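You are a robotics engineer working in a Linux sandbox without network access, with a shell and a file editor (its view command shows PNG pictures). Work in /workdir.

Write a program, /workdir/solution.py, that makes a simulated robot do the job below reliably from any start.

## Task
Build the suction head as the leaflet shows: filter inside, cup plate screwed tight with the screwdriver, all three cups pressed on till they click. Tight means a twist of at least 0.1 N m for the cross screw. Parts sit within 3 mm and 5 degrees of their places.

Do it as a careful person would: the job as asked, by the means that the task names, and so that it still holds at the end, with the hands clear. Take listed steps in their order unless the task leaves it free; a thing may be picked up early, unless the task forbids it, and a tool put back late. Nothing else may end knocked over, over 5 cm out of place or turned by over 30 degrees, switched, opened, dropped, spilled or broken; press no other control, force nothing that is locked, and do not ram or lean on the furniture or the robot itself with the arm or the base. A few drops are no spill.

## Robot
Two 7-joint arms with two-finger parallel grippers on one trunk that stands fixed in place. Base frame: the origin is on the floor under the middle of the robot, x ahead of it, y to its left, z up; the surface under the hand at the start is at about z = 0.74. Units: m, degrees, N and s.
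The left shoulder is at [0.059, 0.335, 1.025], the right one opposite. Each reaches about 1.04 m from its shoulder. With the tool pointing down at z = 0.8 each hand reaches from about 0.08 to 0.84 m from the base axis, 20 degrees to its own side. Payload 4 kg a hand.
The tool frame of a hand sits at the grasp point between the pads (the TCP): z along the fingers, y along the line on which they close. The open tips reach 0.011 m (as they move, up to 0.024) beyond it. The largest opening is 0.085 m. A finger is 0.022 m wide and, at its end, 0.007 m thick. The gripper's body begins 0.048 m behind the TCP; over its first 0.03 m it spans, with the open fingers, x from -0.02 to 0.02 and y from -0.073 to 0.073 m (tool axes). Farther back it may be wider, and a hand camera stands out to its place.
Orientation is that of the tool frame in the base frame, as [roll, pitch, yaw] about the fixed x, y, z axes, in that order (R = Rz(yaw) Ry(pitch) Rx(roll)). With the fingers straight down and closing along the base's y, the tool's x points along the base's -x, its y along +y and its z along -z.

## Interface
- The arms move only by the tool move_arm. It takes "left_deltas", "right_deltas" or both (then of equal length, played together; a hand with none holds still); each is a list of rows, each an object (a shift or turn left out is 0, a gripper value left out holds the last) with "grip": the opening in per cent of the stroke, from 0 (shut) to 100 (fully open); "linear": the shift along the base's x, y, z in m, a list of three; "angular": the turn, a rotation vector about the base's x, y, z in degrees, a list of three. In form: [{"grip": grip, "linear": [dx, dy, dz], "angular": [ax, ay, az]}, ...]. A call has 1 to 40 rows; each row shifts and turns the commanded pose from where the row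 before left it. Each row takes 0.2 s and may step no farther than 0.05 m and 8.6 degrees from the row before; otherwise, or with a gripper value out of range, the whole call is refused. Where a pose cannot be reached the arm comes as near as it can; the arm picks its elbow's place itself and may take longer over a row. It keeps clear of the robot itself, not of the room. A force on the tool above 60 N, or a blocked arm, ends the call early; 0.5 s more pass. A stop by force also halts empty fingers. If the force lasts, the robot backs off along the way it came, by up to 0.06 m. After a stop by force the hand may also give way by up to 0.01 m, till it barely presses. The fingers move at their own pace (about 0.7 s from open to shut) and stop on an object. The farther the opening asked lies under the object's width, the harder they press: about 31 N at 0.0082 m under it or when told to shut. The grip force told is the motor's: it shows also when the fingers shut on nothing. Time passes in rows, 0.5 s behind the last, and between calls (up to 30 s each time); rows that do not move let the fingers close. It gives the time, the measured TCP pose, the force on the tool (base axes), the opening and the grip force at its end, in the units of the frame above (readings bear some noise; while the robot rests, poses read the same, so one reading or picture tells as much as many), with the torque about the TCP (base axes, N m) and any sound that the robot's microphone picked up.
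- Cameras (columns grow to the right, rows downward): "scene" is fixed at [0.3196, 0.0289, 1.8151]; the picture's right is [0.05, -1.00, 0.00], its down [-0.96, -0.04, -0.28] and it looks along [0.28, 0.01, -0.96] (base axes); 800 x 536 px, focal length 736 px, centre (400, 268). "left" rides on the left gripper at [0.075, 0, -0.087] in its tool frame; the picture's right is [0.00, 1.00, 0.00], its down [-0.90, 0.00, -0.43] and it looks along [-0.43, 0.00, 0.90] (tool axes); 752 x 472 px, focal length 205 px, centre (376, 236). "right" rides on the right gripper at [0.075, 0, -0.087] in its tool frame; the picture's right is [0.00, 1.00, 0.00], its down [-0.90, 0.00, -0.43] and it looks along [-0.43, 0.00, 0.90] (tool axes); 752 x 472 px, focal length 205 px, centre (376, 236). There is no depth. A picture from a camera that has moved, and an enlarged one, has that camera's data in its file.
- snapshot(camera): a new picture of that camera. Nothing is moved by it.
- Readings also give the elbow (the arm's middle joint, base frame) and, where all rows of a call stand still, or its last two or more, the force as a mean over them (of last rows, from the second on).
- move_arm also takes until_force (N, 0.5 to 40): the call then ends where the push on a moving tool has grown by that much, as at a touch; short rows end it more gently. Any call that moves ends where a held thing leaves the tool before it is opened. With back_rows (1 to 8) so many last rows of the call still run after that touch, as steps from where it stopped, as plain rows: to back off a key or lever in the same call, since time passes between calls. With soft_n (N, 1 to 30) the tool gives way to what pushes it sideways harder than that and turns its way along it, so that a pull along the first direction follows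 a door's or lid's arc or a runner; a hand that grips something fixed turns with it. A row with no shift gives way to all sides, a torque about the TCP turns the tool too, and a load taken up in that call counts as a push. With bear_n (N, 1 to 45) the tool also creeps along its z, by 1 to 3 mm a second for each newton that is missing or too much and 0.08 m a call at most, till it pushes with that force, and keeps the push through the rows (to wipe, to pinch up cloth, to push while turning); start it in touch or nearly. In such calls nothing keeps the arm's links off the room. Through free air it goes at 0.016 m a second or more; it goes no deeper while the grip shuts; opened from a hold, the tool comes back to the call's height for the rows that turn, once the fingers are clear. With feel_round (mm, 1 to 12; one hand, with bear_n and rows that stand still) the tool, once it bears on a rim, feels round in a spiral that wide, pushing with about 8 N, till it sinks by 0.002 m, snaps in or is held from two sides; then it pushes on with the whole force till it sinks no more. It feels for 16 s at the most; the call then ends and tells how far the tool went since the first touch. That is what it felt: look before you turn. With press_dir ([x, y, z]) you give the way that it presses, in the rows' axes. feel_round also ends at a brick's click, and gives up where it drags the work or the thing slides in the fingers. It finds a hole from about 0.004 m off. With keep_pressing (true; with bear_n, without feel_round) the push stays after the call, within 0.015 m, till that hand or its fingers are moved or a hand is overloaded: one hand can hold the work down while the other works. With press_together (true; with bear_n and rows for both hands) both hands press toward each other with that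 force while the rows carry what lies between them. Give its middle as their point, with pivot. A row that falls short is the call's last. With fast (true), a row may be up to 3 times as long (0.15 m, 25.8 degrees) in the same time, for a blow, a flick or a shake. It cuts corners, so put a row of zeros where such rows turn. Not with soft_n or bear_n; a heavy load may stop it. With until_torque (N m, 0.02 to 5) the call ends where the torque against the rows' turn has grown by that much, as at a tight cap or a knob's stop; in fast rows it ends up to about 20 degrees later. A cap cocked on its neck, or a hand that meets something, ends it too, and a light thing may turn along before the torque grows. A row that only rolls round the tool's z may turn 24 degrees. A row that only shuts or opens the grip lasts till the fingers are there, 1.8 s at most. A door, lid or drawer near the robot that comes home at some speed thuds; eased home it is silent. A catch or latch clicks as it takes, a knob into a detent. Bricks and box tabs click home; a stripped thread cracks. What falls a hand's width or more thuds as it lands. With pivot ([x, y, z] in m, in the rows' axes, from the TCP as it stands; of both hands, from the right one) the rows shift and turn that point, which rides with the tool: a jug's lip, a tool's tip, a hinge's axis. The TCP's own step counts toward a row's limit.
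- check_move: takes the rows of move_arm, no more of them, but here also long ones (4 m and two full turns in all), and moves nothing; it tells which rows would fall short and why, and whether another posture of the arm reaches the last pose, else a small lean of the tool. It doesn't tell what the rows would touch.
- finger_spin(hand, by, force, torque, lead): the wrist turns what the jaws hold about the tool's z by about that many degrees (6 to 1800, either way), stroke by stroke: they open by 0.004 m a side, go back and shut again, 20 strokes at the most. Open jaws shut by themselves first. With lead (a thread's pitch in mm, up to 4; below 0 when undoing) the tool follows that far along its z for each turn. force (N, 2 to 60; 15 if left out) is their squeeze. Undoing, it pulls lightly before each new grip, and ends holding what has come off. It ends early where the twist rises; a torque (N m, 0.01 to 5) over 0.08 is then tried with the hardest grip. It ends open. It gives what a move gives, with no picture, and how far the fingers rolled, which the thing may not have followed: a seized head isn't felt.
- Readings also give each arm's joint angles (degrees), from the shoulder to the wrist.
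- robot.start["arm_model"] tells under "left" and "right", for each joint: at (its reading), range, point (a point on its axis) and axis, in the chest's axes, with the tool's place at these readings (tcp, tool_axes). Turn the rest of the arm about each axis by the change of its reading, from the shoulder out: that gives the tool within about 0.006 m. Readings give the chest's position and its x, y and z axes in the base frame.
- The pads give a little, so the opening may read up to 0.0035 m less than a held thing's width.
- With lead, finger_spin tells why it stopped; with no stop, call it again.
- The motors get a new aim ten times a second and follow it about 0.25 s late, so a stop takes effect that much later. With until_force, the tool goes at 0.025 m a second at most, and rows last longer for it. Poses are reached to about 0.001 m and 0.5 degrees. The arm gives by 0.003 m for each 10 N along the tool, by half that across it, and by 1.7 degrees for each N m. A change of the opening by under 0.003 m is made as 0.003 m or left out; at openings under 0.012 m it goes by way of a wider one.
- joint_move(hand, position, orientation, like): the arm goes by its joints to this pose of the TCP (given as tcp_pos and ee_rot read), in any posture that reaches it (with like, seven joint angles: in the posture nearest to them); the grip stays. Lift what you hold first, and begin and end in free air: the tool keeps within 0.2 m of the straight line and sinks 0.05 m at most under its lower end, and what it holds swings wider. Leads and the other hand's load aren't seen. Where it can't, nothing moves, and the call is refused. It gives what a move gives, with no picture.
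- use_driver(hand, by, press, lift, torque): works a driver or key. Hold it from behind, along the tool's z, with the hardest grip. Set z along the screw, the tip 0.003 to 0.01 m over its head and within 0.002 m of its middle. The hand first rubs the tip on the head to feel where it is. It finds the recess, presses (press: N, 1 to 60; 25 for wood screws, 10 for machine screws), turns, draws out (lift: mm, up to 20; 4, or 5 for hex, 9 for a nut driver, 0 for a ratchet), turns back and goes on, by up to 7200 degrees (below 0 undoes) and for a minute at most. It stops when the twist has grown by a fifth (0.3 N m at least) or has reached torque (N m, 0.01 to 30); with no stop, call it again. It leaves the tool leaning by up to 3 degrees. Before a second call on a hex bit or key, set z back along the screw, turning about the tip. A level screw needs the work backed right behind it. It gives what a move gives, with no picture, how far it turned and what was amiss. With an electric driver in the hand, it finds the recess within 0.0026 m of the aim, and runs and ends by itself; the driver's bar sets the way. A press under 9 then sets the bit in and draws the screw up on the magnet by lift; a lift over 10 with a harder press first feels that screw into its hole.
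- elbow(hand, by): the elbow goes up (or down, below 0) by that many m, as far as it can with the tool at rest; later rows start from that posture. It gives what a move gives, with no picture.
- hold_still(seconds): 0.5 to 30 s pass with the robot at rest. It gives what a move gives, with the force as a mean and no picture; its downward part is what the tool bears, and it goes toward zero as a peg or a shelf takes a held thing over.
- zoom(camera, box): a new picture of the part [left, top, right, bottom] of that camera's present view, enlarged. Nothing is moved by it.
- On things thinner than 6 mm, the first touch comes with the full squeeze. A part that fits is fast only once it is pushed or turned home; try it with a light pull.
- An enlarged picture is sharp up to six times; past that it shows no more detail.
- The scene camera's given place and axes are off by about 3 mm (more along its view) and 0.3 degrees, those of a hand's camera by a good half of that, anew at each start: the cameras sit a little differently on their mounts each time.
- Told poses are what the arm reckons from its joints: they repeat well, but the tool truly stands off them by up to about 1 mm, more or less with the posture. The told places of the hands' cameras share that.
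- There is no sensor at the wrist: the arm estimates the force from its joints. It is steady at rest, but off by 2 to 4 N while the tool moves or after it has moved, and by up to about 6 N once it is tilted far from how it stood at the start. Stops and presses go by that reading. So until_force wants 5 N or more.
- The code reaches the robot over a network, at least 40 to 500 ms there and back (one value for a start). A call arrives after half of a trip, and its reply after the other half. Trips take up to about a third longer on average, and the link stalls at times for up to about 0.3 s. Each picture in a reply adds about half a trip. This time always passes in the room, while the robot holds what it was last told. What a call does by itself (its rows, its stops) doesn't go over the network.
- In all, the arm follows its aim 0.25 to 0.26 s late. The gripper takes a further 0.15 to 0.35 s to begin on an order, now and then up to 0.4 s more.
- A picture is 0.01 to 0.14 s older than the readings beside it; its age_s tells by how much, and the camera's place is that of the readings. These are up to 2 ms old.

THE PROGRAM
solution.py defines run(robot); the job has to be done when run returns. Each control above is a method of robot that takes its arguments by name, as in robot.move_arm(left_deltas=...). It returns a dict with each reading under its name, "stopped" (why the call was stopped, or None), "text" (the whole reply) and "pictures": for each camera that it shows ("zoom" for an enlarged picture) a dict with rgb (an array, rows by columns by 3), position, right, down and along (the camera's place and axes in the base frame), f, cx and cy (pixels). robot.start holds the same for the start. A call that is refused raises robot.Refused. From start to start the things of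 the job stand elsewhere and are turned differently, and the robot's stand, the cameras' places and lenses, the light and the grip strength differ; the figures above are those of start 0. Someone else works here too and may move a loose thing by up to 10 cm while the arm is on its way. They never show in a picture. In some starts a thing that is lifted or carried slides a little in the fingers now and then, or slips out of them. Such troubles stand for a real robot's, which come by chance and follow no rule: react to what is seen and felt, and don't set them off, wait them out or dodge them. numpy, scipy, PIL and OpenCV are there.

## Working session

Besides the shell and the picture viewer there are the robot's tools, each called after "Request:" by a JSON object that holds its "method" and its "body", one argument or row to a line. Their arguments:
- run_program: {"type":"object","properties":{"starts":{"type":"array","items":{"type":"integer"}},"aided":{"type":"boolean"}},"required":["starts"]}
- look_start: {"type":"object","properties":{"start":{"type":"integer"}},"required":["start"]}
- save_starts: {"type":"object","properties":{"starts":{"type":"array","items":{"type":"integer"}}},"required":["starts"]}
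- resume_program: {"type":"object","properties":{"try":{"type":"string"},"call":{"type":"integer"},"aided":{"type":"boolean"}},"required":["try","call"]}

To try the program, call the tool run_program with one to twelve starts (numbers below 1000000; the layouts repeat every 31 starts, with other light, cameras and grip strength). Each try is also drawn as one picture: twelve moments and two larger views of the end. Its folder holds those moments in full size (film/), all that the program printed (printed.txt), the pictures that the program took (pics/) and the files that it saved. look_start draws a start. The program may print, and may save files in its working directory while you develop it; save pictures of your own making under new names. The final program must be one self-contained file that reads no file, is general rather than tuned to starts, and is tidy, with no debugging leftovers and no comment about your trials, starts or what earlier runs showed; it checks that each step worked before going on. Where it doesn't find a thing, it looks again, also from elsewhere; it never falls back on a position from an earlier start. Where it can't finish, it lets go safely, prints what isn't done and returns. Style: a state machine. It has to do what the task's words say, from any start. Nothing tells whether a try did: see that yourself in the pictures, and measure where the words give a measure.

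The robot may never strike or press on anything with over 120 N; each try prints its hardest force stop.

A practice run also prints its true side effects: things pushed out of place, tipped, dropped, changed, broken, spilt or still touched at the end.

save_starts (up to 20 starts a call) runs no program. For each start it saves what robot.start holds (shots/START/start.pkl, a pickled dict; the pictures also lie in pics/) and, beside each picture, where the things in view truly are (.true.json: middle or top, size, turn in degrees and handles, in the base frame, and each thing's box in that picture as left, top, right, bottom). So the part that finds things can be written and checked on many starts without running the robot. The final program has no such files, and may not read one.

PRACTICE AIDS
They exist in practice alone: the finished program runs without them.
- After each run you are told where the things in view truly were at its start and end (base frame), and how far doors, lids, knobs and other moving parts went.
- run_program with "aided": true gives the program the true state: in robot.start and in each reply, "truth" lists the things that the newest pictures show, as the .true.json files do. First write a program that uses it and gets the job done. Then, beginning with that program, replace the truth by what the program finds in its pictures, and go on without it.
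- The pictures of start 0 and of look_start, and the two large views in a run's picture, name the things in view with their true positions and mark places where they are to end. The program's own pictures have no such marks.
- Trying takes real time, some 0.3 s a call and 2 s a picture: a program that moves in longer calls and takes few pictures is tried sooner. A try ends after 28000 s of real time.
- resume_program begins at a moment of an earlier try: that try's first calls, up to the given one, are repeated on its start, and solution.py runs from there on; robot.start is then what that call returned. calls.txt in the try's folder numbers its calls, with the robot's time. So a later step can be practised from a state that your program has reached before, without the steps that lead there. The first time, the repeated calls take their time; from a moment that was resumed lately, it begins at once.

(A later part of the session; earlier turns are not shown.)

View /workdir/v/a.png

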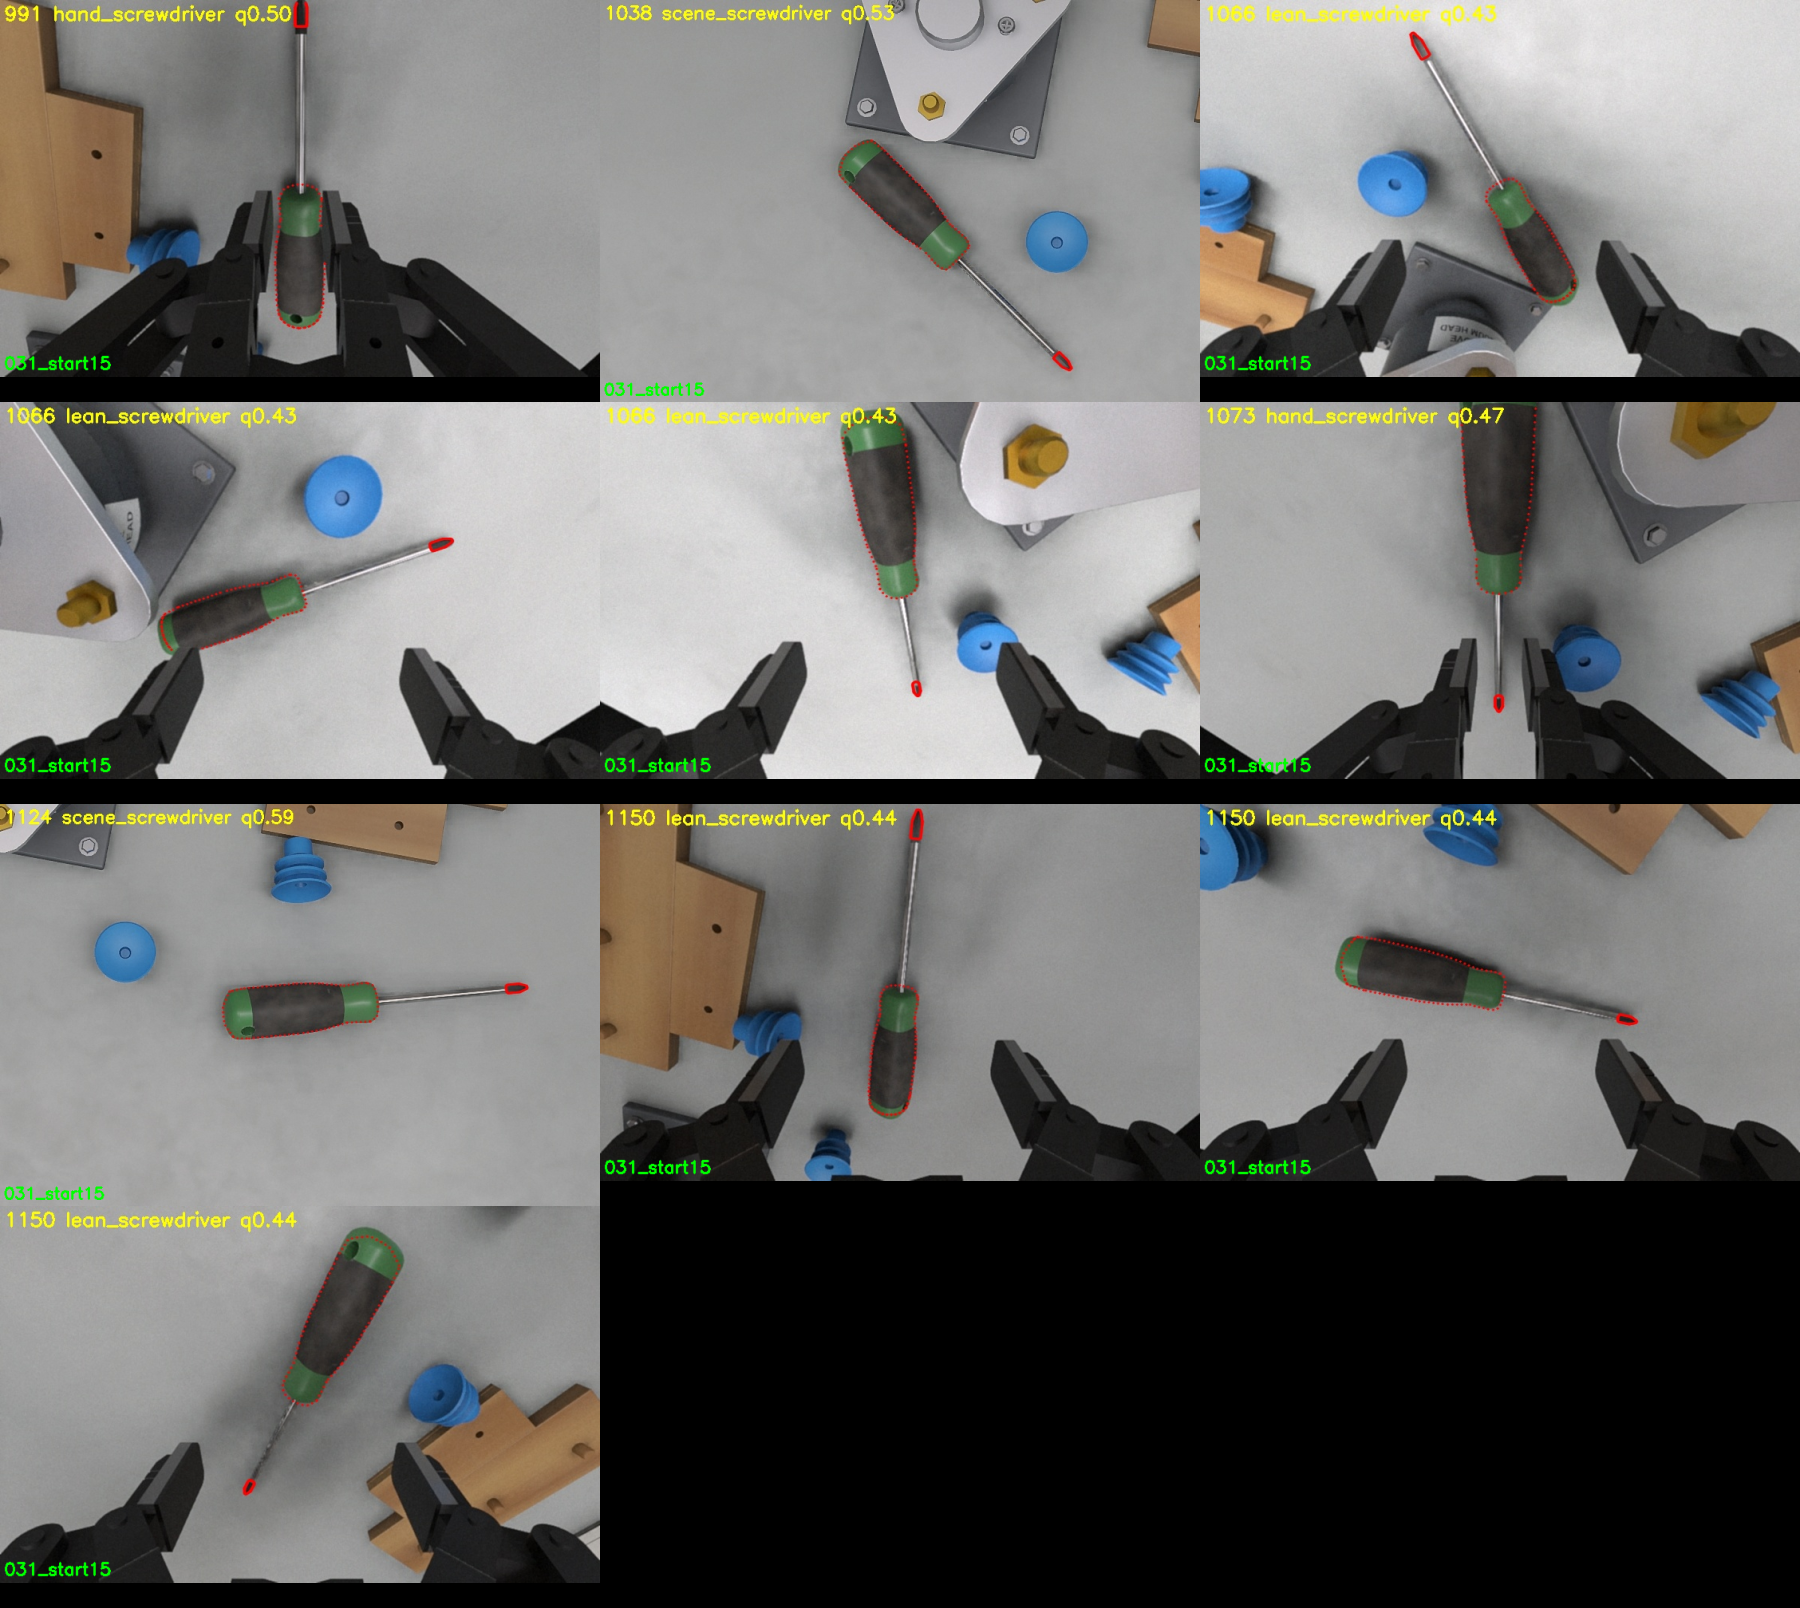

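```bash
cd /workdir && wc -l src/* && cat src/10_geometry* src/15_models*
```

```text
  152 src/10_geometry.py
  138 src/15_models.py
  215 src/20_vision.py
  267 src/30_arm.py
  285 src/40_bench.py
  176 src/50_planner.py
  406 src/60_hands.py
  209 src/70_job.py
 1848 total
"""Builds the suction head: filter, cup plate, two screws and three cups.

The job is a state machine (class Job). Each state finds what it needs in new
pictures, acts, checks the outcome and names the next state. Poses are 4 x 4
matrices in the base frame; lengths are in m, angles in degrees.
"""
import functools
import itertools
from collections import Counter
from contextlib import suppress
from dataclasses import dataclass, field

import cv2
import numpy as np
from scipy.spatial.transform import Rotation

X, Y, Z = np.eye(3)
TABLE = 0.74


class Setback(Exception):
    """A step did not work; its state may be tried again."""


# --------------------------------------------------------------------- geometry

def unit(v):
    v = np.asarray(v, float)
    return v / np.linalg.norm(v, axis=-1, keepdims=True)


def turn(axis, degrees):
    return rotation(unit(axis) * degrees)


def rotation(vector):
    return cv2.Rodrigues(np.radians(vector))[0]


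def rotation_vector(R):
    return Rotation.from_matrix(R).as_rotvec(degrees=True)


def heading(degrees):
    return turn(Z, degrees) @ X


def bearing(v):
    return float(np.degrees(np.arctan2(v[1], v[0])))


def wrap(degrees):
    return (degrees + 180.0) % 360.0 - 180.0


def angle(a, b):
    return float(np.degrees(np.arccos(np.clip(unit(a) @ unit(b), -1, 1))))


def swing(a, b):
    """The least rotation that takes direction a to direction b."""
    axis = np.cross(a, b)
    return turn(axis, angle(a, b)) if np.linalg.norm(axis) > 1e-9 else np.eye(3)


def axes(z, x):
    """The rotation with this z axis and its x axis nearest to x."""
    z = unit(z)
    y = unit(np.cross(z, x))
    return np.column_stack([np.cross(y, z), y, z])


def pose(position=(0, 0, 0), R=np.eye(3)):
    T = np.eye(4)
    T[:3, :3], T[:3, 3] = R, position
    return T


def origin(T):
    return T[:3, 3]


def inverse(T):
    return pose(-T[:3, :3].T @ origin(T), T[:3, :3].T)


def apply(T, points):
    return np.asarray(points, float) @ T[:3, :3].T + origin(T)


def shifted(T, by):
    return pose(by) @ T


def raised(T, by):
    return shifted(T, by * Z)


def backed(T, by):
    """The tool pose T drawn back along its fingers."""
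    return T @ pose(-by * Z)


def apart(a, b):
    """The level distance between two points."""
    return float(np.hypot(*(np.asarray(a)[:2] - np.asarray(b)[:2])))


def difference(A, B):
    """The distance and the angle between two poses."""
    cosine = (np.sum(A[:3, :3] * B[:3, :3]) - 1) / 2
    return float(np.linalg.norm(origin(A) - origin(B))), float(np.degrees(np.arccos(np.clip(cosine, -1, 1))))


def near(A, B, distance, degrees):
    return all(np.less(difference(A, B), (distance, degrees)))


def tool_axes(yaw, lean=(0, 0, 0)):
    """Fingers down, turned by yaw about the vertical, then leaned by a rotation vector."""
    return rotation(lean) @ turn(Z, yaw) @ np.diag([-1.0, 1, -1])


def yaw_and_lean(R):
    lean = swing(-Z, R[:, 2])
    return bearing(-lean.T @ R[:, 0]), rotation_vector(lean)


def ring(radius, z, centre=(0, 0), n=32, phase=0.0):
    a = np.radians(phase + np.arange(n) * 360 / n)
    return np.column_stack([centre[0] + radius * np.cos(a), centre[1] + radius * np.sin(a), np.full(n, z)])


def lathe(*profile, centre=(0, 0)):
    """A turned body as convex solids, from (z, radius) pairs."""
    rings = [ring(r, z, centre) for z, r in profile]
    return [np.vstack(pair) for pair in zip(rings, rings[1:])]


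def box(xs, ys, zs):
    return np.array(list(itertools.product(xs, ys, zs)), float)


def moved(T, solids):
    return [apply(T, s) for s in solids]


def probing(pitch, rings):
    """Level offsets from the middle outward, on a grid of triangles."""
    grid = [pitch * (i * X + j * heading(60)) for i, j in itertools.product(range(-rings, rings + 1), repeat=2)]
    return sorted((p for p in grid if np.linalg.norm(p) < pitch * (rings + 0.01)), key=np.linalg.norm)


# ------------------------------------------------------------- the parts' shapes
# A turned part has its origin at the end that goes into the assembly; its z runs to the other end.

HOUSING_TOP = 0.075
SCREW_HOLES = np.array([[0, 0.035, 0], [0, -0.035, 0]])
NIPPLES = np.array([0.058 * heading(a) for a in (60, -60, 180)])
PLATE_TOP, NIPPLE_TOP, BOSS_TOP = 0.008, 0.023, 0.030
RACK_TOP, RECESS = 0.012, 0.003
FILTER_DEPTH, SCREW_TRAVEL, CUP_SEAT, LOOSE_CUP = 0.024, 0.006, 0.013, 0.021

FILTER = lathe((0, 0.016), (0.038, 0.016))
CUP = lathe((0, 0.0094), (0.012, 0.0094), (0.0162, 0.0162), (0.0178, 0.0162), (0.0213, 0.0128),
            (0.0253, 0.0173), (0.0269, 0.0173), (0.0294, 0.0144), (0.035, 0.0197), (0.036, 0.0197))
SHANK = lathe((0, 0.0022), (0.001, 0.003), (0.014, 0.003))
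HEAD = lathe((0.014, 0.0055), (0.017, 0.0055), (0.0183, 0.004))
BIT = lathe((0, 0.001), (0.005, 0.0028), (0.013, 0.0028))
WINGS = [np.vstack([box((-r, r), (-w, w), [z]) for z, r, w in ((0, 6e-4, 3e-4), (0.0045, 0.0028, 3e-4), (0.013, 0.0028, 0.0012))])
         @ turn(Z, a) for a in (0, 90)]
BLADE = lathe((0.013, 0.003), (0.103, 0.003))
HANDLE = lathe((0.103, 0.0107), (0.107, 0.0128), (0.122, 0.0122), (0.138, 0.0151), (0.154, 0.0164),
               (0.188, 0.0164), (0.197, 0.0153), (0.202, 0.007))
GREEN_ENDS = lathe((0.105, 0.012), (0.121, 0.012)) + lathe((0.185, 0.016), (0.199, 0.014))
TRIANGLE = [np.vstack([ring(0.0208, z, c) for c in NIPPLES for z in (0, PLATE_TOP)])]
BOSS = lathe((PLATE_TOP, 0.021), (BOSS_TOP, 0.021))
BRASS = [s for c in NIPPLES for s in [np.vstack([ring(0.0084, z, c, 6) for z in (PLATE_TOP, 0.0135)])]
         + lathe((0.0135, 0.0047), (NIPPLE_TOP, 0.0047), centre=c)]
PLATE_HOLES = [ring(0.0037, PLATE_TOP, c) for c in SCREW_HOLES]
PIN_HOLE = [ring(0.0034, PLATE_TOP, (0.035, 0))]

# The fixtures, from the middle of the housing's top.
SEAL = [ring(0.0235, 0.0005)]
TAPPED_HOLES = [ring(0.0032, 0, c) for c in SCREW_HOLES]
PIN = lathe((0, 0.003), (0.008, 0.003), centre=(0.035, 0))
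BASE_PLATE = [box((-0.0655, 0.0655), (-0.0655, 0.0655), (-HOUSING_TOP, 0.008 - HOUSING_TOP))]
HOUSING = lathe((-HOUSING_TOP, 0.048), (0, 0.048)) + [box((0.04, 0.072), (-0.008, 0.008), (-0.05, -0.028))] \
    + [s for x, y in itertools.product((-0.053, 0.053), repeat=2)
       for s in lathe((-HOUSING_TOP, 0.007), (0.015 - HOUSING_TOP, 0.007), centre=(x, y))]
RACK = [box((0.024, 0.094), (-0.327, -0.127), (-HOUSING_TOP, RACK_TOP - HOUSING_TOP)),
        box((-0.022, 0.024), (-0.287, -0.167), (-HOUSING_TOP, RACK_TOP - HOUSING_TOP))]
PEGS = [s for y in (-0.155, -0.227, -0.3) for s in lathe((-0.07, 0.005), (-0.05, 0.005), centre=(0.064, y))]
RACK_HOLES = [ring(0.003, RACK_TOP - HOUSING_TOP, (0, y)) for y in (-0.197, -0.257)]
TABLE_HALF = np.array([0.42, 0.62])

# The leaflet is a tent; it is known by the blue cups in its drawings (across, up the page).
LEAFLET = [box((-d, d), (-0.21, 0.21), (0, 0.265 * (1.08 - d / 0.0965))) for d in np.linspace(0.0965, 0.008, 12)]
LEAFLET_PRINT = np.array([(-0.0965 + 0.342 * up, across, 0.94 * up) for across, up in [
    (-0.161, 0.105), (-0.126, 0.034), (-0.09, 0.105), (-0.011, 0.115), (0.037, 0.091),
    (0.042, 0.132), (0.111, 0.143), (0.124, 0.099), (0.158, 0.082), (0.161, 0.111)]])


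@dataclass(eq=False)
class Kind:
    """A kind of loose thing: its looks, how it is gripped, and how it lies on its side."""
    name: str
    count: int
    looks: list
    length: float
    width: float
    grip_at: float
    grip_depth: float
    slope: float = 0.0
    lying_height: float = 0.0
    more_solids: list = field(default_factory=list)

    @property
    def solids(self):
        return [s for _, solids in self.looks for s in solids] + self.more_solids

    @property
    def radius(self):
        return float(np.linalg.norm(np.vstack(self.solids) - self.length / 2 * Z, axis=1).max())

    def lying(self, foot, direction):
        tilted = axes(turn(Z, direction) @ turn(Y, -self.slope) @ X, Z)
        return pose(foot + self.lying_height * Z, tilted) @ pose(-self.length / 2 * Z)

    def standing(self, foot, yaw=0.0):
        return pose(foot, turn(Z, yaw))

    def upended(self, foot, yaw=0.0):
        return pose(foot + self.length * Z, turn(Z, yaw) @ turn(X, 180))


AIR_FILTER = Kind("filter", 1, [("orange", FILTER)], length=0.038,
                  width=0.032, grip_at=0.033, grip_depth=0.006, lying_height=0.016)
CUP_PLATE = Kind("plate", 1, [("brass", BRASS), ("dark", PLATE_HOLES + PIN_HOLE)], length=BOSS_TOP,
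                 width=0.042, grip_at=0.021, grip_depth=0.009, more_solids=TRIANGLE + BOSS)
SCREW = Kind("screw", 2, [("rough", SHANK + HEAD)], length=0.018,
             width=0.011, grip_at=0.0157, grip_depth=0.002, slope=12, lying_height=0.0043)
SUCTION_CUP = Kind("cup", 3, [("blue", CUP)], length=0.036,
                   width=0.039, grip_at=0.031, grip_depth=0.014, slope=16, lying_height=0.0168)
DRIVER = Kind("screwdriver", 1, [("dark", HANDLE), ("dark", BIT)], length=0.202,
              width=0.006, grip_at=0.085, grip_depth=0.007, slope=3.3, lying_height=0.0148, more_solids=BLADE)
KINDS = (AIR_FILTER, CUP_PLATE, SCREW, SUCTION_CUP, DRIVER)

# What shows of a screw on the wooden rack, of a thing in the fingers, and of a part in its seat.
SCREW_ON_WOOD = [("blue", SHANK + HEAD)]
HELD_LOOKS = {SCREW: [("grey", SHANK + HEAD), ("grey", [ring(0.0044, 0.0183)])],
              DRIVER: [("grey", HANDLE), ("grey", BLADE), ("dark", BIT)]}
SEATED_LOOKS = {AIR_FILTER: [("orange", lathe((FILTER_DEPTH, 0.016), (0.038, 0.016)))],
                SCREW: [("grey", [ring(0.0044, 0.018)]), ("grey", [ring(0.0028, 0.018)]),
                        ("grey", lathe((0.014, 0.0053), (0.017, 0.0053), (0.018, 0.0044)))],
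                CUP_PLATE: CUP_PLATE.looks, SUCTION_CUP: SUCTION_CUP.looks}


@dataclass(eq=False)
class Thing:
    kind: Kind
    pose: np.ndarray
    quality: float = 1.0

    def along(self, length):
        return apply(self.pose, length * Z)

    @property
    def middle(self):
        return self.along(self.kind.length / 2)

    @property
    def axis(self):
        return self.pose[:3, 2]

    @property
    def upright(self):
        return self.axis[2] > 0.8

    @property
    def lies(self):
        return abs(self.axis[2]) < 0.8

    @property
    def solids(self):
        return moved(self.pose, self.kind.solids)

    @property
    def floor(self):
        return np.vstack(self.solids)[:, 2].min()
```

```bash
cd /workdir && cat src/20_vision* src/30_arm*
```

```text
# ----------------------------------------------------------------------- vision

SHADES = {"grey": (1 / 3, 1 / 3, 1 / 3), "dark": (-1 / 3, -1 / 3, -1 / 3), "blue": (-1.5, 0, 1.5),
          "orange": (2, -1.5, -0.5), "red": (3, -3, 0), "green": (-2.5, 5, -2.5), "brass": (1, 1, -2)}


def smooth(image, sigma):
    return cv2.GaussianBlur(image.astype(np.float32), (0, 0), sigma)


def disc(radius):
    return cv2.getStructuringElement(cv2.MORPH_ELLIPSE, (2 * int(round(radius)) + 1,) * 2)


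def grown(mask, pixels):
    return cv2.dilate(mask.astype(np.uint8), disc(pixels)) > 0


class View:
    """A picture with its camera. Its colours are scaled so that the table is near 1."""

    def __init__(self, picture, white, error=0.0, hidden=()):
        self.rgb = picture["rgb"].astype(np.float32) / np.float32(white)
        self.position = np.asarray(picture["position"], float) + error
        self.axes = np.array([picture[k] for k in ("right", "down", "along")], float)
        self.f, self.centre = picture["f"], np.array([picture["cx"], picture["cy"]]) - 0.5
        self.size = np.array(self.rgb.shape[1::-1])
        self.hidden = [solid for solid in hidden if self.cover([solid]).any()]
        self.shades = {}

    def shade(self, name):
        """The picture with its colours mixed so that one kind of surface stands out."""
        if name not in self.shades:
            self.shades[name] = self.roughness() if name == "rough" else self.rgb @ np.float32(SHADES[name])
        return self.shades[name]

    def tint(self, name):
        """Like shade, but the same in light and shadow."""
        return smooth(self.shade(name), 0.8) / (smooth(self.rgb.max(axis=2), 0.8) + 0.06)

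    def roughness(self):
        """Fine detail on colourless surfaces: a screw has it, the table and shadows have not."""
        grey = self.shade("grey")
        detail = smooth(np.abs(smooth(grey, 0.8) - smooth(grey, 2.2)), 1.4) / (smooth(grey, 15) + 0.05)
        detail = np.maximum(detail - 1.2 * np.median(detail), 0)
        coloured = (np.abs(self.tint("blue")) > 0.5) | (self.tint("green") > 0.6)
        return detail / (detail + 0.008) * (smooth(coloured, 3.5) < 0.06)

    def project(self, points):
        d = (np.asarray(points) - self.position) @ self.axes.T
        return self.centre + self.f * d[..., :2] / np.maximum(d[..., 2:], 0.005)

    def at_height(self, pixel, z):
        ray = np.append((np.asarray(pixel) - self.centre) / self.f, 1) @ self.axes
        return self.position + ray * (z - self.position[2]) / ray[2]

    def scale(self, point):
        """Pixels per metre at a point."""
        return self.f / max(0.005, (point - self.position) @ self.axes[2])

    def shows(self, points, margin=3):
        uv = self.project(points)
        return np.all((uv > margin) & (uv < self.size - 1 - margin), axis=-1)

    def share(self, points):
        """The share of these points that are in the picture and not behind the robot."""
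        us, vs = np.clip(self.project(points), 0, self.size - 1).round().astype(int).T
        return float(np.mean(self.shows(points) & ~self.cover(self.hidden)[vs, us]))

    def cover(self, solids):
        """The pixels that these solids cover."""
        mask = np.zeros(self.size[::-1], np.uint8)
        for solid in solids:
            corners = np.clip(self.project(solid), -2e4, 2e4).round().astype(np.int32)
            cv2.fillConvexPoly(mask, cv2.convexHull(corners), 1)
        return mask > 0

    def spots(self, mask, z, least, most):
        """The middles of the mask's blobs whose inner radius lies within bounds, at height z."""
        depth = cv2.distanceTransform(mask.astype(np.uint8), cv2.DIST_L2, 5)
        peaks = np.argwhere((depth > 0) & (depth == cv2.dilate(depth, np.ones((5, 5)))))
        found, taken = [], []
        for v, u in sorted(peaks, key=lambda p: -depth[p[0], p[1]])[:1500]:
            point = self.at_height((u, v), z)
            radius = depth[v, u] / self.scale(point)
            if radius >= least and all(apart(point, p) > 1.6 * r for p, r in taken):
                taken.append((point, radius))
                if radius <= most:
                    found.append(point)
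        return found

    def hull(self, solid):
        """A convex solid's corners on its outline, their pixels, and its edges' outward normals."""
        uv = self.project(solid)
        order = cv2.convexHull(uv.astype(np.float32), returnPoints=False)[:, 0]
        edges = np.roll(uv[order], -1, axis=0) - uv[order]
        keep = np.linalg.norm(edges, axis=1) > 1e-6
        return solid[order][keep], uv[order][keep], unit(edges[keep]) @ [[0, -1], [1, 0]]

    def outline(self, solids, hidden=(), count=160):
        """Points on the visible outline of a union of convex solids, and its normals in the picture."""
        hulls = [self.hull(s) for s in [*solids, *hidden, *self.hidden]]
        points, normals = [], []
        spans = [np.linalg.norm(np.roll(uv, -1, axis=0) - uv, axis=1) for _, uv, _ in hulls[:len(solids)]]
        spacing = sum(s.sum() for s in spans) / (3 * count)
        for i, span in enumerate(spans):
            corners, _, outward = hulls[i]
            ends = np.cumsum(span)
            way = np.arange(spacing / 2, ends[-1], spacing)
            k = np.searchsorted(ends, way)
            back = ((ends[k] - way) / span[k])[:, None]
            p = back * corners[k] + (1 - back) * np.roll(corners, -1, axis=0)[k]
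            uv, free = self.project(p) + 0.1 * outward[k], self.shows(p)
            for j, (_, pixels, sides) in enumerate(hulls):
                if j != i and len(pixels) > 2:
                    free &= (uv @ sides.T - np.sum(pixels * sides, axis=1)).max(axis=1) > 0
            points.append(p[free])
            normals.append(outward[k][free])
        points, normals = np.vstack(points), np.vstack(normals)
        every = max(1, len(points) // count)
        return points[::every], normals[::every]


class Camera:
    """One of the robot's cameras. Its place and error are told in the frame of what carries it."""

    def __init__(self, robot, name, carrier=np.eye(4)):
        self.robot, self.name = robot, name
        picture = robot.snapshot(camera=name)["pictures"][name]
        directions = np.transpose([picture[k] for k in ("right", "down", "along")])
        self.place = inverse(carrier) @ pose(picture["position"], directions)
        self.f, self.centre = picture["f"], np.array([picture["cx"], picture["cy"]])
        self.size = np.array(picture["rgb"].shape[1::-1])
        self.white, self.error = np.ones(3), np.zeros(3)

    def look(self, point=None, radius=None, carrier=np.eye(4), hidden=()):
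        """A new picture: the whole view, or enlarged so that it shows this radius round the point."""
        error = carrier[:3, :3] @ self.error
        if point is None:
            picture = self.robot.snapshot(camera=self.name)["pictures"][self.name]
        else:
            seen = apply(inverse(carrier @ self.place), point - error)
            scale = self.f / max(seen[2], 0.02)
            half = self.size * np.clip(radius * scale / self.size[1], 1 / 12, 1 / 2.02)
            middle = np.clip(self.centre + scale * seen[:2], half, self.size - half)
            corners = np.r_[middle - half, middle + half].tolist()
            picture = self.robot.zoom(camera=self.name, box=corners)["pictures"]["zoom"]
        return View(picture, self.white, error, hidden)

    def balance(self, view):
        """Takes the commonest colour of a picture, the table's, as white."""
        self.white = self.white * np.median(view.rgb.reshape(-1, 3), axis=0)


class Edges:
    """Tells how well an outline, moved in many ways, lies on the edges of one picture."""

    def __init__(self, view, name, points, normals, doubt):
        self.view, self.points, self.normals, self.signed = view, points, normals, name != "grey"
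        scale = view.scale(points.mean(axis=0))
        blur = max(1.1, 0.4 * doubt * scale, 0.0007 * scale if name == "rough" else 0)
        uv = view.project(points)
        border = 3 * (doubt * scale + blur) + 4
        self.corner = np.maximum(uv.min(axis=0) - border, 0).astype(int)
        right, bottom = (uv.max(axis=0) + border).astype(int)
        part = smooth(view.shade(name)[self.corner[1]:bottom, self.corner[0]:right], blur)
        self.slopes = np.dstack(np.gradient(part)[::-1]).astype(np.float32) * np.float32(2.5 * np.hypot(blur, 1.3))

    def strength(self, points):
        uv = (self.view.project(points) - self.corner).astype(np.float32)
        slope = cv2.remap(self.slopes, uv[..., 0], uv[..., 1], cv2.INTER_CUBIC)
        across = -np.sum(slope * self.normals, axis=-1)
        along = slope[..., 0] * self.normals[:, 1] - slope[..., 1] * self.normals[:, 0]
        edge = np.maximum((across if self.signed else np.abs(across)) - 0.7 * np.abs(along), 0)
        return edge / (edge + 0.25)


def fit(views, looks, T, shift, twist=(0, 0, 0), frame=np.eye(3), hidden=(), rounds=4, tries=160):
    """Moves a model from pose T till its outlines lie on the edges of the pictures.

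    looks is a list of (shade name, solids). shift and twist tell how far the pose may be off
    along and about the axes of frame. Returns the pose and its quality, from 0 to 1.
    """
    random = np.random.default_rng(0)
    leeway = np.r_[shift, np.radians(twist)]
    size = max(np.linalg.norm(s, axis=1).max() for _, solids in looks for s in solids)
    mean, spread, quality = np.zeros(6), np.diag((leeway > 0) * 1.0), 0.0

    def placed(x):
        change = np.atleast_2d(x) * leeway
        return Rotation.from_rotvec(change[:, 3:] @ frame.T).as_matrix() @ T[:3, :3], origin(T) + change[:, :3] @ frame.T

    doubt = max(max(shift), 0.5 * size * leeway[3:].max())
    for _ in range(rounds):
        now = pose(*[a[0] for a in placed(mean)][::-1])
        edges = []
        for view, (name, solids) in itertools.product(views, looks):
            points, normals = view.outline(moved(now, solids), hidden)
            if len(points) >= 12:
                edges.append((Edges(view, name, points, normals, doubt), apply(inverse(now), points)))
        if not edges:
            return T, 0.0
        for _ in range(4):
            x = np.clip(mean + random.standard_normal((tries, 6)) @ spread, -3, 3)
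            x[0] = mean
            R, p = placed(x)
            marks = np.mean([e.strength(local @ R.transpose(0, 2, 1) + p[:, None]).mean(axis=1) for e, local in edges], 0)
            best = x[np.argsort(-marks * (1 - 0.006 * np.sum(x ** 2, axis=1)))[:tries // 8]]
            values, vectors = np.linalg.eigh(np.cov(best.T) + np.outer(best.mean(0) - mean, best.mean(0) - mean) / 2)
            mean, spread, quality = best.mean(axis=0), (vectors * np.sqrt(np.maximum(values, 0))).T, marks.max()
        doubt /= 3
        spread = 1.3 * spread + np.diag(leeway > 0) * 0.3 * doubt / max(max(shift), 1e-4)
    return pose(*[a[0] for a in placed(mean)][::-1]), float(quality)


# ------------------------------------------------------------------------- arms

STROKE = 0.085
UPPER_ARM, FOREARM, WRIST = 0.4208, 0.3143, 0.3095
PAD_HALF_WIDTH, PAD_CORNER = 0.0109, 0.0047
PARKINGS = ((0.28, 0.55, 90), (0.11, 0.66, 130))


def fingertip(opening):
    """How far the fingertips reach beyond the TCP."""
    return 0.024 - 0.057 * (1 - np.sqrt(1 - (opening / 0.114 - 0.088) ** 2))


def pad(opening):
    """The outline of a finger's pad, halfway between the fingers in the tool frame."""
    tip, arc = fingertip(opening), np.radians(np.linspace(0, 90, 7))
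    half = np.column_stack([PAD_HALF_WIDTH - PAD_CORNER * (1 - np.cos(arc)), 0 * arc, tip - PAD_CORNER * (1 - np.sin(arc))])
    half = np.vstack([[PAD_HALF_WIDTH, 0, tip - 0.0372], half])
    return np.vstack([half, half[::-1] * [-1, 1, 1]])


def hand_boxes(opening):
    """The hand as boxes (low corner, high corner) in the tool frame: six of the fingers, then the rest."""
    tip, w = fingertip(opening), opening / 2
    fingers = [((-0.011, w, tip - 0.006), (0.011, w + 0.0075, tip)),
               ((-0.0115, w, tip - 0.034), (0.0115, w + 0.014, tip - 0.006)),
               ((-0.02, w, tip - 0.058), (0.02, w + 0.032, tip - 0.034))]
    fingers += [((a[0], -b[1], a[2]), (b[0], -a[1], b[2])) for a, b in fingers]
    knuckles = max(0.063, w + 0.031)
    return np.array(fingers + [((-0.02, -knuckles, -0.095), (0.02, knuckles, min(tip - 0.052, -0.03))),
                               ((-0.046, -0.044, -0.15), (0.046, 0.044, -0.076)),
                               ((0.04, -0.02, -0.125), (0.1, 0.02, -0.078)),
                               ((-0.07, -0.05, -0.2), (0.085, 0.05, -0.135)),
                               ((-0.05, -0.05, -0.36), (0.05, 0.05, -0.2))])


@functools.lru_cache
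def hand_points(opening):
    """Points all over the hand's surface, in the tool frame."""
    points = []
    for low, high in hand_boxes(opening):
        spacing = 0.003 + 0.07 * (0.024 - high[2])
        lines = [np.linspace(a, b, int((b - a) / spacing) + 2) for a, b in zip(low, high)]
        grid = np.stack(np.meshgrid(*lines), axis=-1).reshape(-1, 3)
        points.append(grid[np.any(np.isclose(grid, low) | np.isclose(grid, high), axis=1)])
    points, outline = np.vstack(points), pad(opening)[:8]
    at_tips = points[:, 2] > outline[1, 2]
    width = np.interp(points[at_tips, 2], outline[:, 2], outline[:, 0])
    points[at_tips, 0] = np.clip(points[at_tips, 0], -width, width)
    return points


def eased(steps):
    """The shares of a way of so many steps, row by row, with a gentle start and end."""
    n = int(np.ceil(steps)) + 2
    pace = np.minimum(2.5, np.minimum(np.arange(1, n + 1), np.arange(n, 0, -1)))
    return np.cumsum(pace) / pace.sum()


class Arm:
    """One arm: its readings, its camera, and its load in the tool frame."""

    def __init__(self, robot, name, readings):
        self.robot, self.name, self.readings = robot, name, readings
        self.side = 1 if name == "left" else -1
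        self.shoulder = np.array([0.059, 0.335 * self.side, 1.025])
        self.parkings = [pose([x, y * self.side, 0.95], tool_axes(yaw * self.side)) for x, y, yaw in PARKINGS]
        self.parking = self.parkings[0]
        self.camera = Camera(robot, name, self.pose)
        self.load, self.at_rest, self.clicks = None, True, 0

    def read(self, key):
        return self.readings[f"{self.name}_{key}"]

    @property
    def pose(self):
        return pose(self.read("tcp_pos"), Rotation.from_euler("xyz", self.read("ee_rot"), degrees=True).as_matrix())

    @property
    def opening(self):
        return self.read("opening")

    @property
    def held(self):
        """The load in the base frame."""
        return Thing(self.load.kind, self.pose @ self.load.pose)

    @property
    def solids(self):
        """Hulls round the parts of the hand, the six of the fingers first, and round the arm's links."""
        joints, cube = [self.shoulder, self.read("elbow"), origin(backed(self.pose, WRIST))], box(*[(-0.055, 0.055)] * 3)
        return moved(self.pose, [box(*corners.T) for corners in hand_boxes(self.opening)]) \
            + [np.vstack([a + cube, b + cube]) for a, b in zip(joints, joints[1:])]

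    def points(self):
        """Points all over the hand and its load, in the tool frame."""
        return np.vstack([hand_points(round(self.opening, 3)), *(self.load.solids if self.load else [])])

    # Reach

    def posture(self, T):
        """For a tool pose: the arm's stretch, the wrist's bend and roll, and the yaw that centres the last joint."""
        way = origin(T) - WRIST * T[:3, 2] - self.shoulder
        stretch = np.linalg.norm(way)
        dip = np.arccos(np.clip((stretch ** 2 + FOREARM ** 2 - UPPER_ARM ** 2) / (2 * stretch * FOREARM), -1, 1))
        forearm = turn([-way[1], way[0], 0], np.degrees(dip)) @ way
        roll = wrap(bearing(swing(T[:3, 2], -Z) @ forearm) - bearing(way))
        return stretch, angle(forearm, T[:3, 2]), roll, bearing(way) + roll + 163 * self.side

    def strain(self, T):
        """How awkward a tool pose is for this arm: 0 if easy, infinite if out of reach."""
        stretch, bend, roll, middle = self.posture(T)
        last_joint = abs(wrap(yaw_and_lean(T[:3, :3])[0] - middle))
        if not (0.3 < stretch < 0.724 and 22 < bend < 114 and abs(roll) < 125 and last_joint < 155):
            return np.inf
        return sum(max(0, excess) for excess in ((stretch - 0.69) / 0.015, (45 - bend) / 10, (bend - 100) / 7,
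                                                 (abs(roll) - 90) / 15, (last_joint - 115) / 15))

    def within_reach(self, T):
        """The pose, drawn level toward the shoulder as far as the arm's length asks."""
        way = origin(backed(T, WRIST)) - self.shoulder
        excess = np.hypot(*way[:2]) - np.sqrt(0.722 ** 2 - way[2] ** 2)
        return shifted(T, -max(0, excess) * unit(way * [1, 1, 0]))

    def path(self, goals, step=0.04, turn_step=7.0):
        """Poses in short steps from the hand's pose through the goals; long turns go the way that the last joint allows."""
        poses, T = [], self.pose
        for goal in goals:
            (yaw, lean), (new_yaw, new_lean) = yaw_and_lean(T[:3, :3]), yaw_and_lean(goal[:3, :3])
            spin, way = wrap(new_yaw - yaw), origin(goal) - origin(T)
            if abs(spin) > 5 or np.linalg.norm(way) > 0.1:
                middle, new_middle = self.posture(T)[3], self.posture(goal)[3]
                spin = new_middle + wrap(new_yaw - new_middle) - middle - wrap(yaw - middle)
            steps = max(np.linalg.norm(way) / step, (abs(spin) + np.linalg.norm(new_lean - lean)) / turn_step)
            if steps > 1e-3:
                poses += [pose(origin(T) + k * way, tool_axes(yaw + k * spin, lean + k * (new_lean - lean)))
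                          for k in eased(steps)]
            T = goal
        return poses or [T]

    def rows(self, poses):
        return [{"linear": (origin(b) - origin(a)).tolist(), "angular": rotation_vector(b[:3, :3] @ a[:3, :3].T).tolist()}
                for a, b in zip([self.pose] + poses, poses)]

    def can_follow(self, goals):
        """Asks the robot whether the whole way through the goals is in reach."""
        poses = self.path(goals)
        poses = poses[::-1][::len(poses) // 40 + 1][::-1]
        try:
            reply = self.robot.check_move(**{self.name + "_deltas": self.rows(poses)})
        except self.robot.Refused:
            return False
        return "every row is in reach" in reply["text"]

    # Moves

    def call(self, tool, **arguments):
        try:
            reply = getattr(self.robot, tool)(**arguments)
        except self.robot.Refused as refusal:
            raise Setback(f"the robot refused {tool}: {refusal}")
        self.readings.update(reply)
        self.at_rest = tool == "hold_still"
        self.clicks += "snap" in reply["text"].partition("heard")[2]
        if self.load and (self.opening < 0.002 or "left the tool" in (reply["stopped"] or "")):
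            name, self.load = self.load.kind.name, None
            raise Setback(f"the {name} slipped out of the {self.name} hand")
        return reply

    def play(self, rows, **options):
        return self.call("move_arm", **{self.name + "_deltas": rows}, **options)

    def move(self, *goals, step=0.04, turn_step=7.0, **options):
        """Moves through the goals; returns why it was stopped, or None."""
        poses = self.path(goals, step, turn_step)
        for first in range(0, len(poses), 40):
            part = poses[first:first + 40]
            stop = self.play(self.rows(part), **options)["stopped"]
            if not stop and not options and not near(self.pose, part[-1], 0.005, 3):
                stop = self.play(self.rows(self.path(part[-1:], step, turn_step)[:40]))["stopped"]
            if stop or not near(self.pose, part[-1], 0.01, 4):
                return stop or "it fell short"
        return None

    def go(self, *goals, **options):
        stop = self.move(*goals, **options)
        if stop:
            raise Setback(f"the {self.name} hand was stopped: {stop}")

    def rest(self):
        if not self.at_rest:
            self.call("hold_still", seconds=0.6)

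    def go_exactly(self, goal):
        """Goes to a nearby pose, and again while the hand comes to rest beside it."""
        for _ in range(3):
            self.rest()
            if near(self.pose, goal, 0.0003, 0.3):
                break
            self.go(goal, step=0.01, turn_step=4)

    def lift(self, height, step=0.015):
        self.go(self.within_reach(raised(self.pose, height)), step=step)
        self.rest()

    def lower(self, depth, force=6.0, step=0.002):
        """Goes down gently; returns whether the hand or its load touched something on the way."""
        return bool(self.move(raised(self.pose, -depth), step=step, until_force=force))

    def press(self, lowest):
        """Pushes down ever harder, till something clicks or the hand sinks to the lowest height; then eases off."""
        clicks, aim = self.clicks, origin(self.pose)[2]
        while self.clicks == clicks and self.read("wrist_force")[2] < 32 and aim + 0.03 > origin(self.pose)[2] > lowest:
            self.play([{"linear": [0, 0, -0.002]}] * 2 + [{}])
            aim -= 0.004
        self.play([{"linear": [0, 0, (origin(self.pose)[2] - aim) / 4]}] * 4)

    def twist(self, point, axis, degrees, pace):
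        """Presses along an axis and turns clockwise about it; returns whether the twist rose and stopped it."""
        step = pose(point, turn(axis, -pace)) @ pose(-point)
        for done in np.arange(0, degrees, 30 * pace):
            count = min(30, round((degrees - done) / pace))
            poses = [np.linalg.matrix_power(step, k + 1) @ self.pose for k in range(count)]
            stop = self.play(self.rows(poses), bear_n=10, press_dir=(-axis).tolist(), until_torque=0.4)["stopped"]
            if stop and "torque" not in stop:
                raise Setback(f"the {self.name} hand was stopped: {stop}")
            if stop:
                return True
        return False

    def grip(self, opening):
        self.play([{"grip": float(np.clip(100 * opening / STROKE, 0, 100))}])

    def let_go(self, opening):
        self.load = None
        self.grip(opening)
        self.rest()

    # Looks

    def look(self, point=None, radius=None):
        self.rest()
        return self.camera.look(point, radius, self.pose, self.solids[:6])

    def unwind(self):
        """Takes the arm by its joints into its working posture, over the table's near side."""
        self.call("joint_move", hand=self.name, position=[0.36, 0.24 * self.side, 0.95],
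                  orientation=[180, 0, wrap(180 + 30 * self.side)], like=[-10, 18, -30, 120, 15, 45, 115])

    def calibrate(self):
        """Learns the table's colour and, from the open fingers' outline, where the camera truly sits."""
        self.grip(STROKE)
        self.lift(-0.09, step=0.03)
        self.camera.balance(self.look(apply(self.pose, [0.05, 0, 0.1]), 0.05))
        pads = [np.vstack([pad(STROKE) + side * y * Y for y in (0.0425, 0.049)]) for side in (1, -1)]
        results = []
        for _ in range(2):
            self.go(shifted(self.pose, 0.09 * self.side * Y))
            self.rest()
            view = self.camera.look(origin(self.pose), 0.05, self.pose)
            seen, quality = fit([view], [("dark", pads)], self.pose, (0.002, 0.002, 0.003), frame=self.pose[:3, :3], rounds=5)
            results.append((quality, origin(inverse(self.pose) @ seen)))
        quality, offset = max(results, key=lambda result: result[0])
        if quality < 0.25:
            raise Setback(f"the {self.name} camera does not show the fingers")
        self.camera.error = self.camera.error - offset
```

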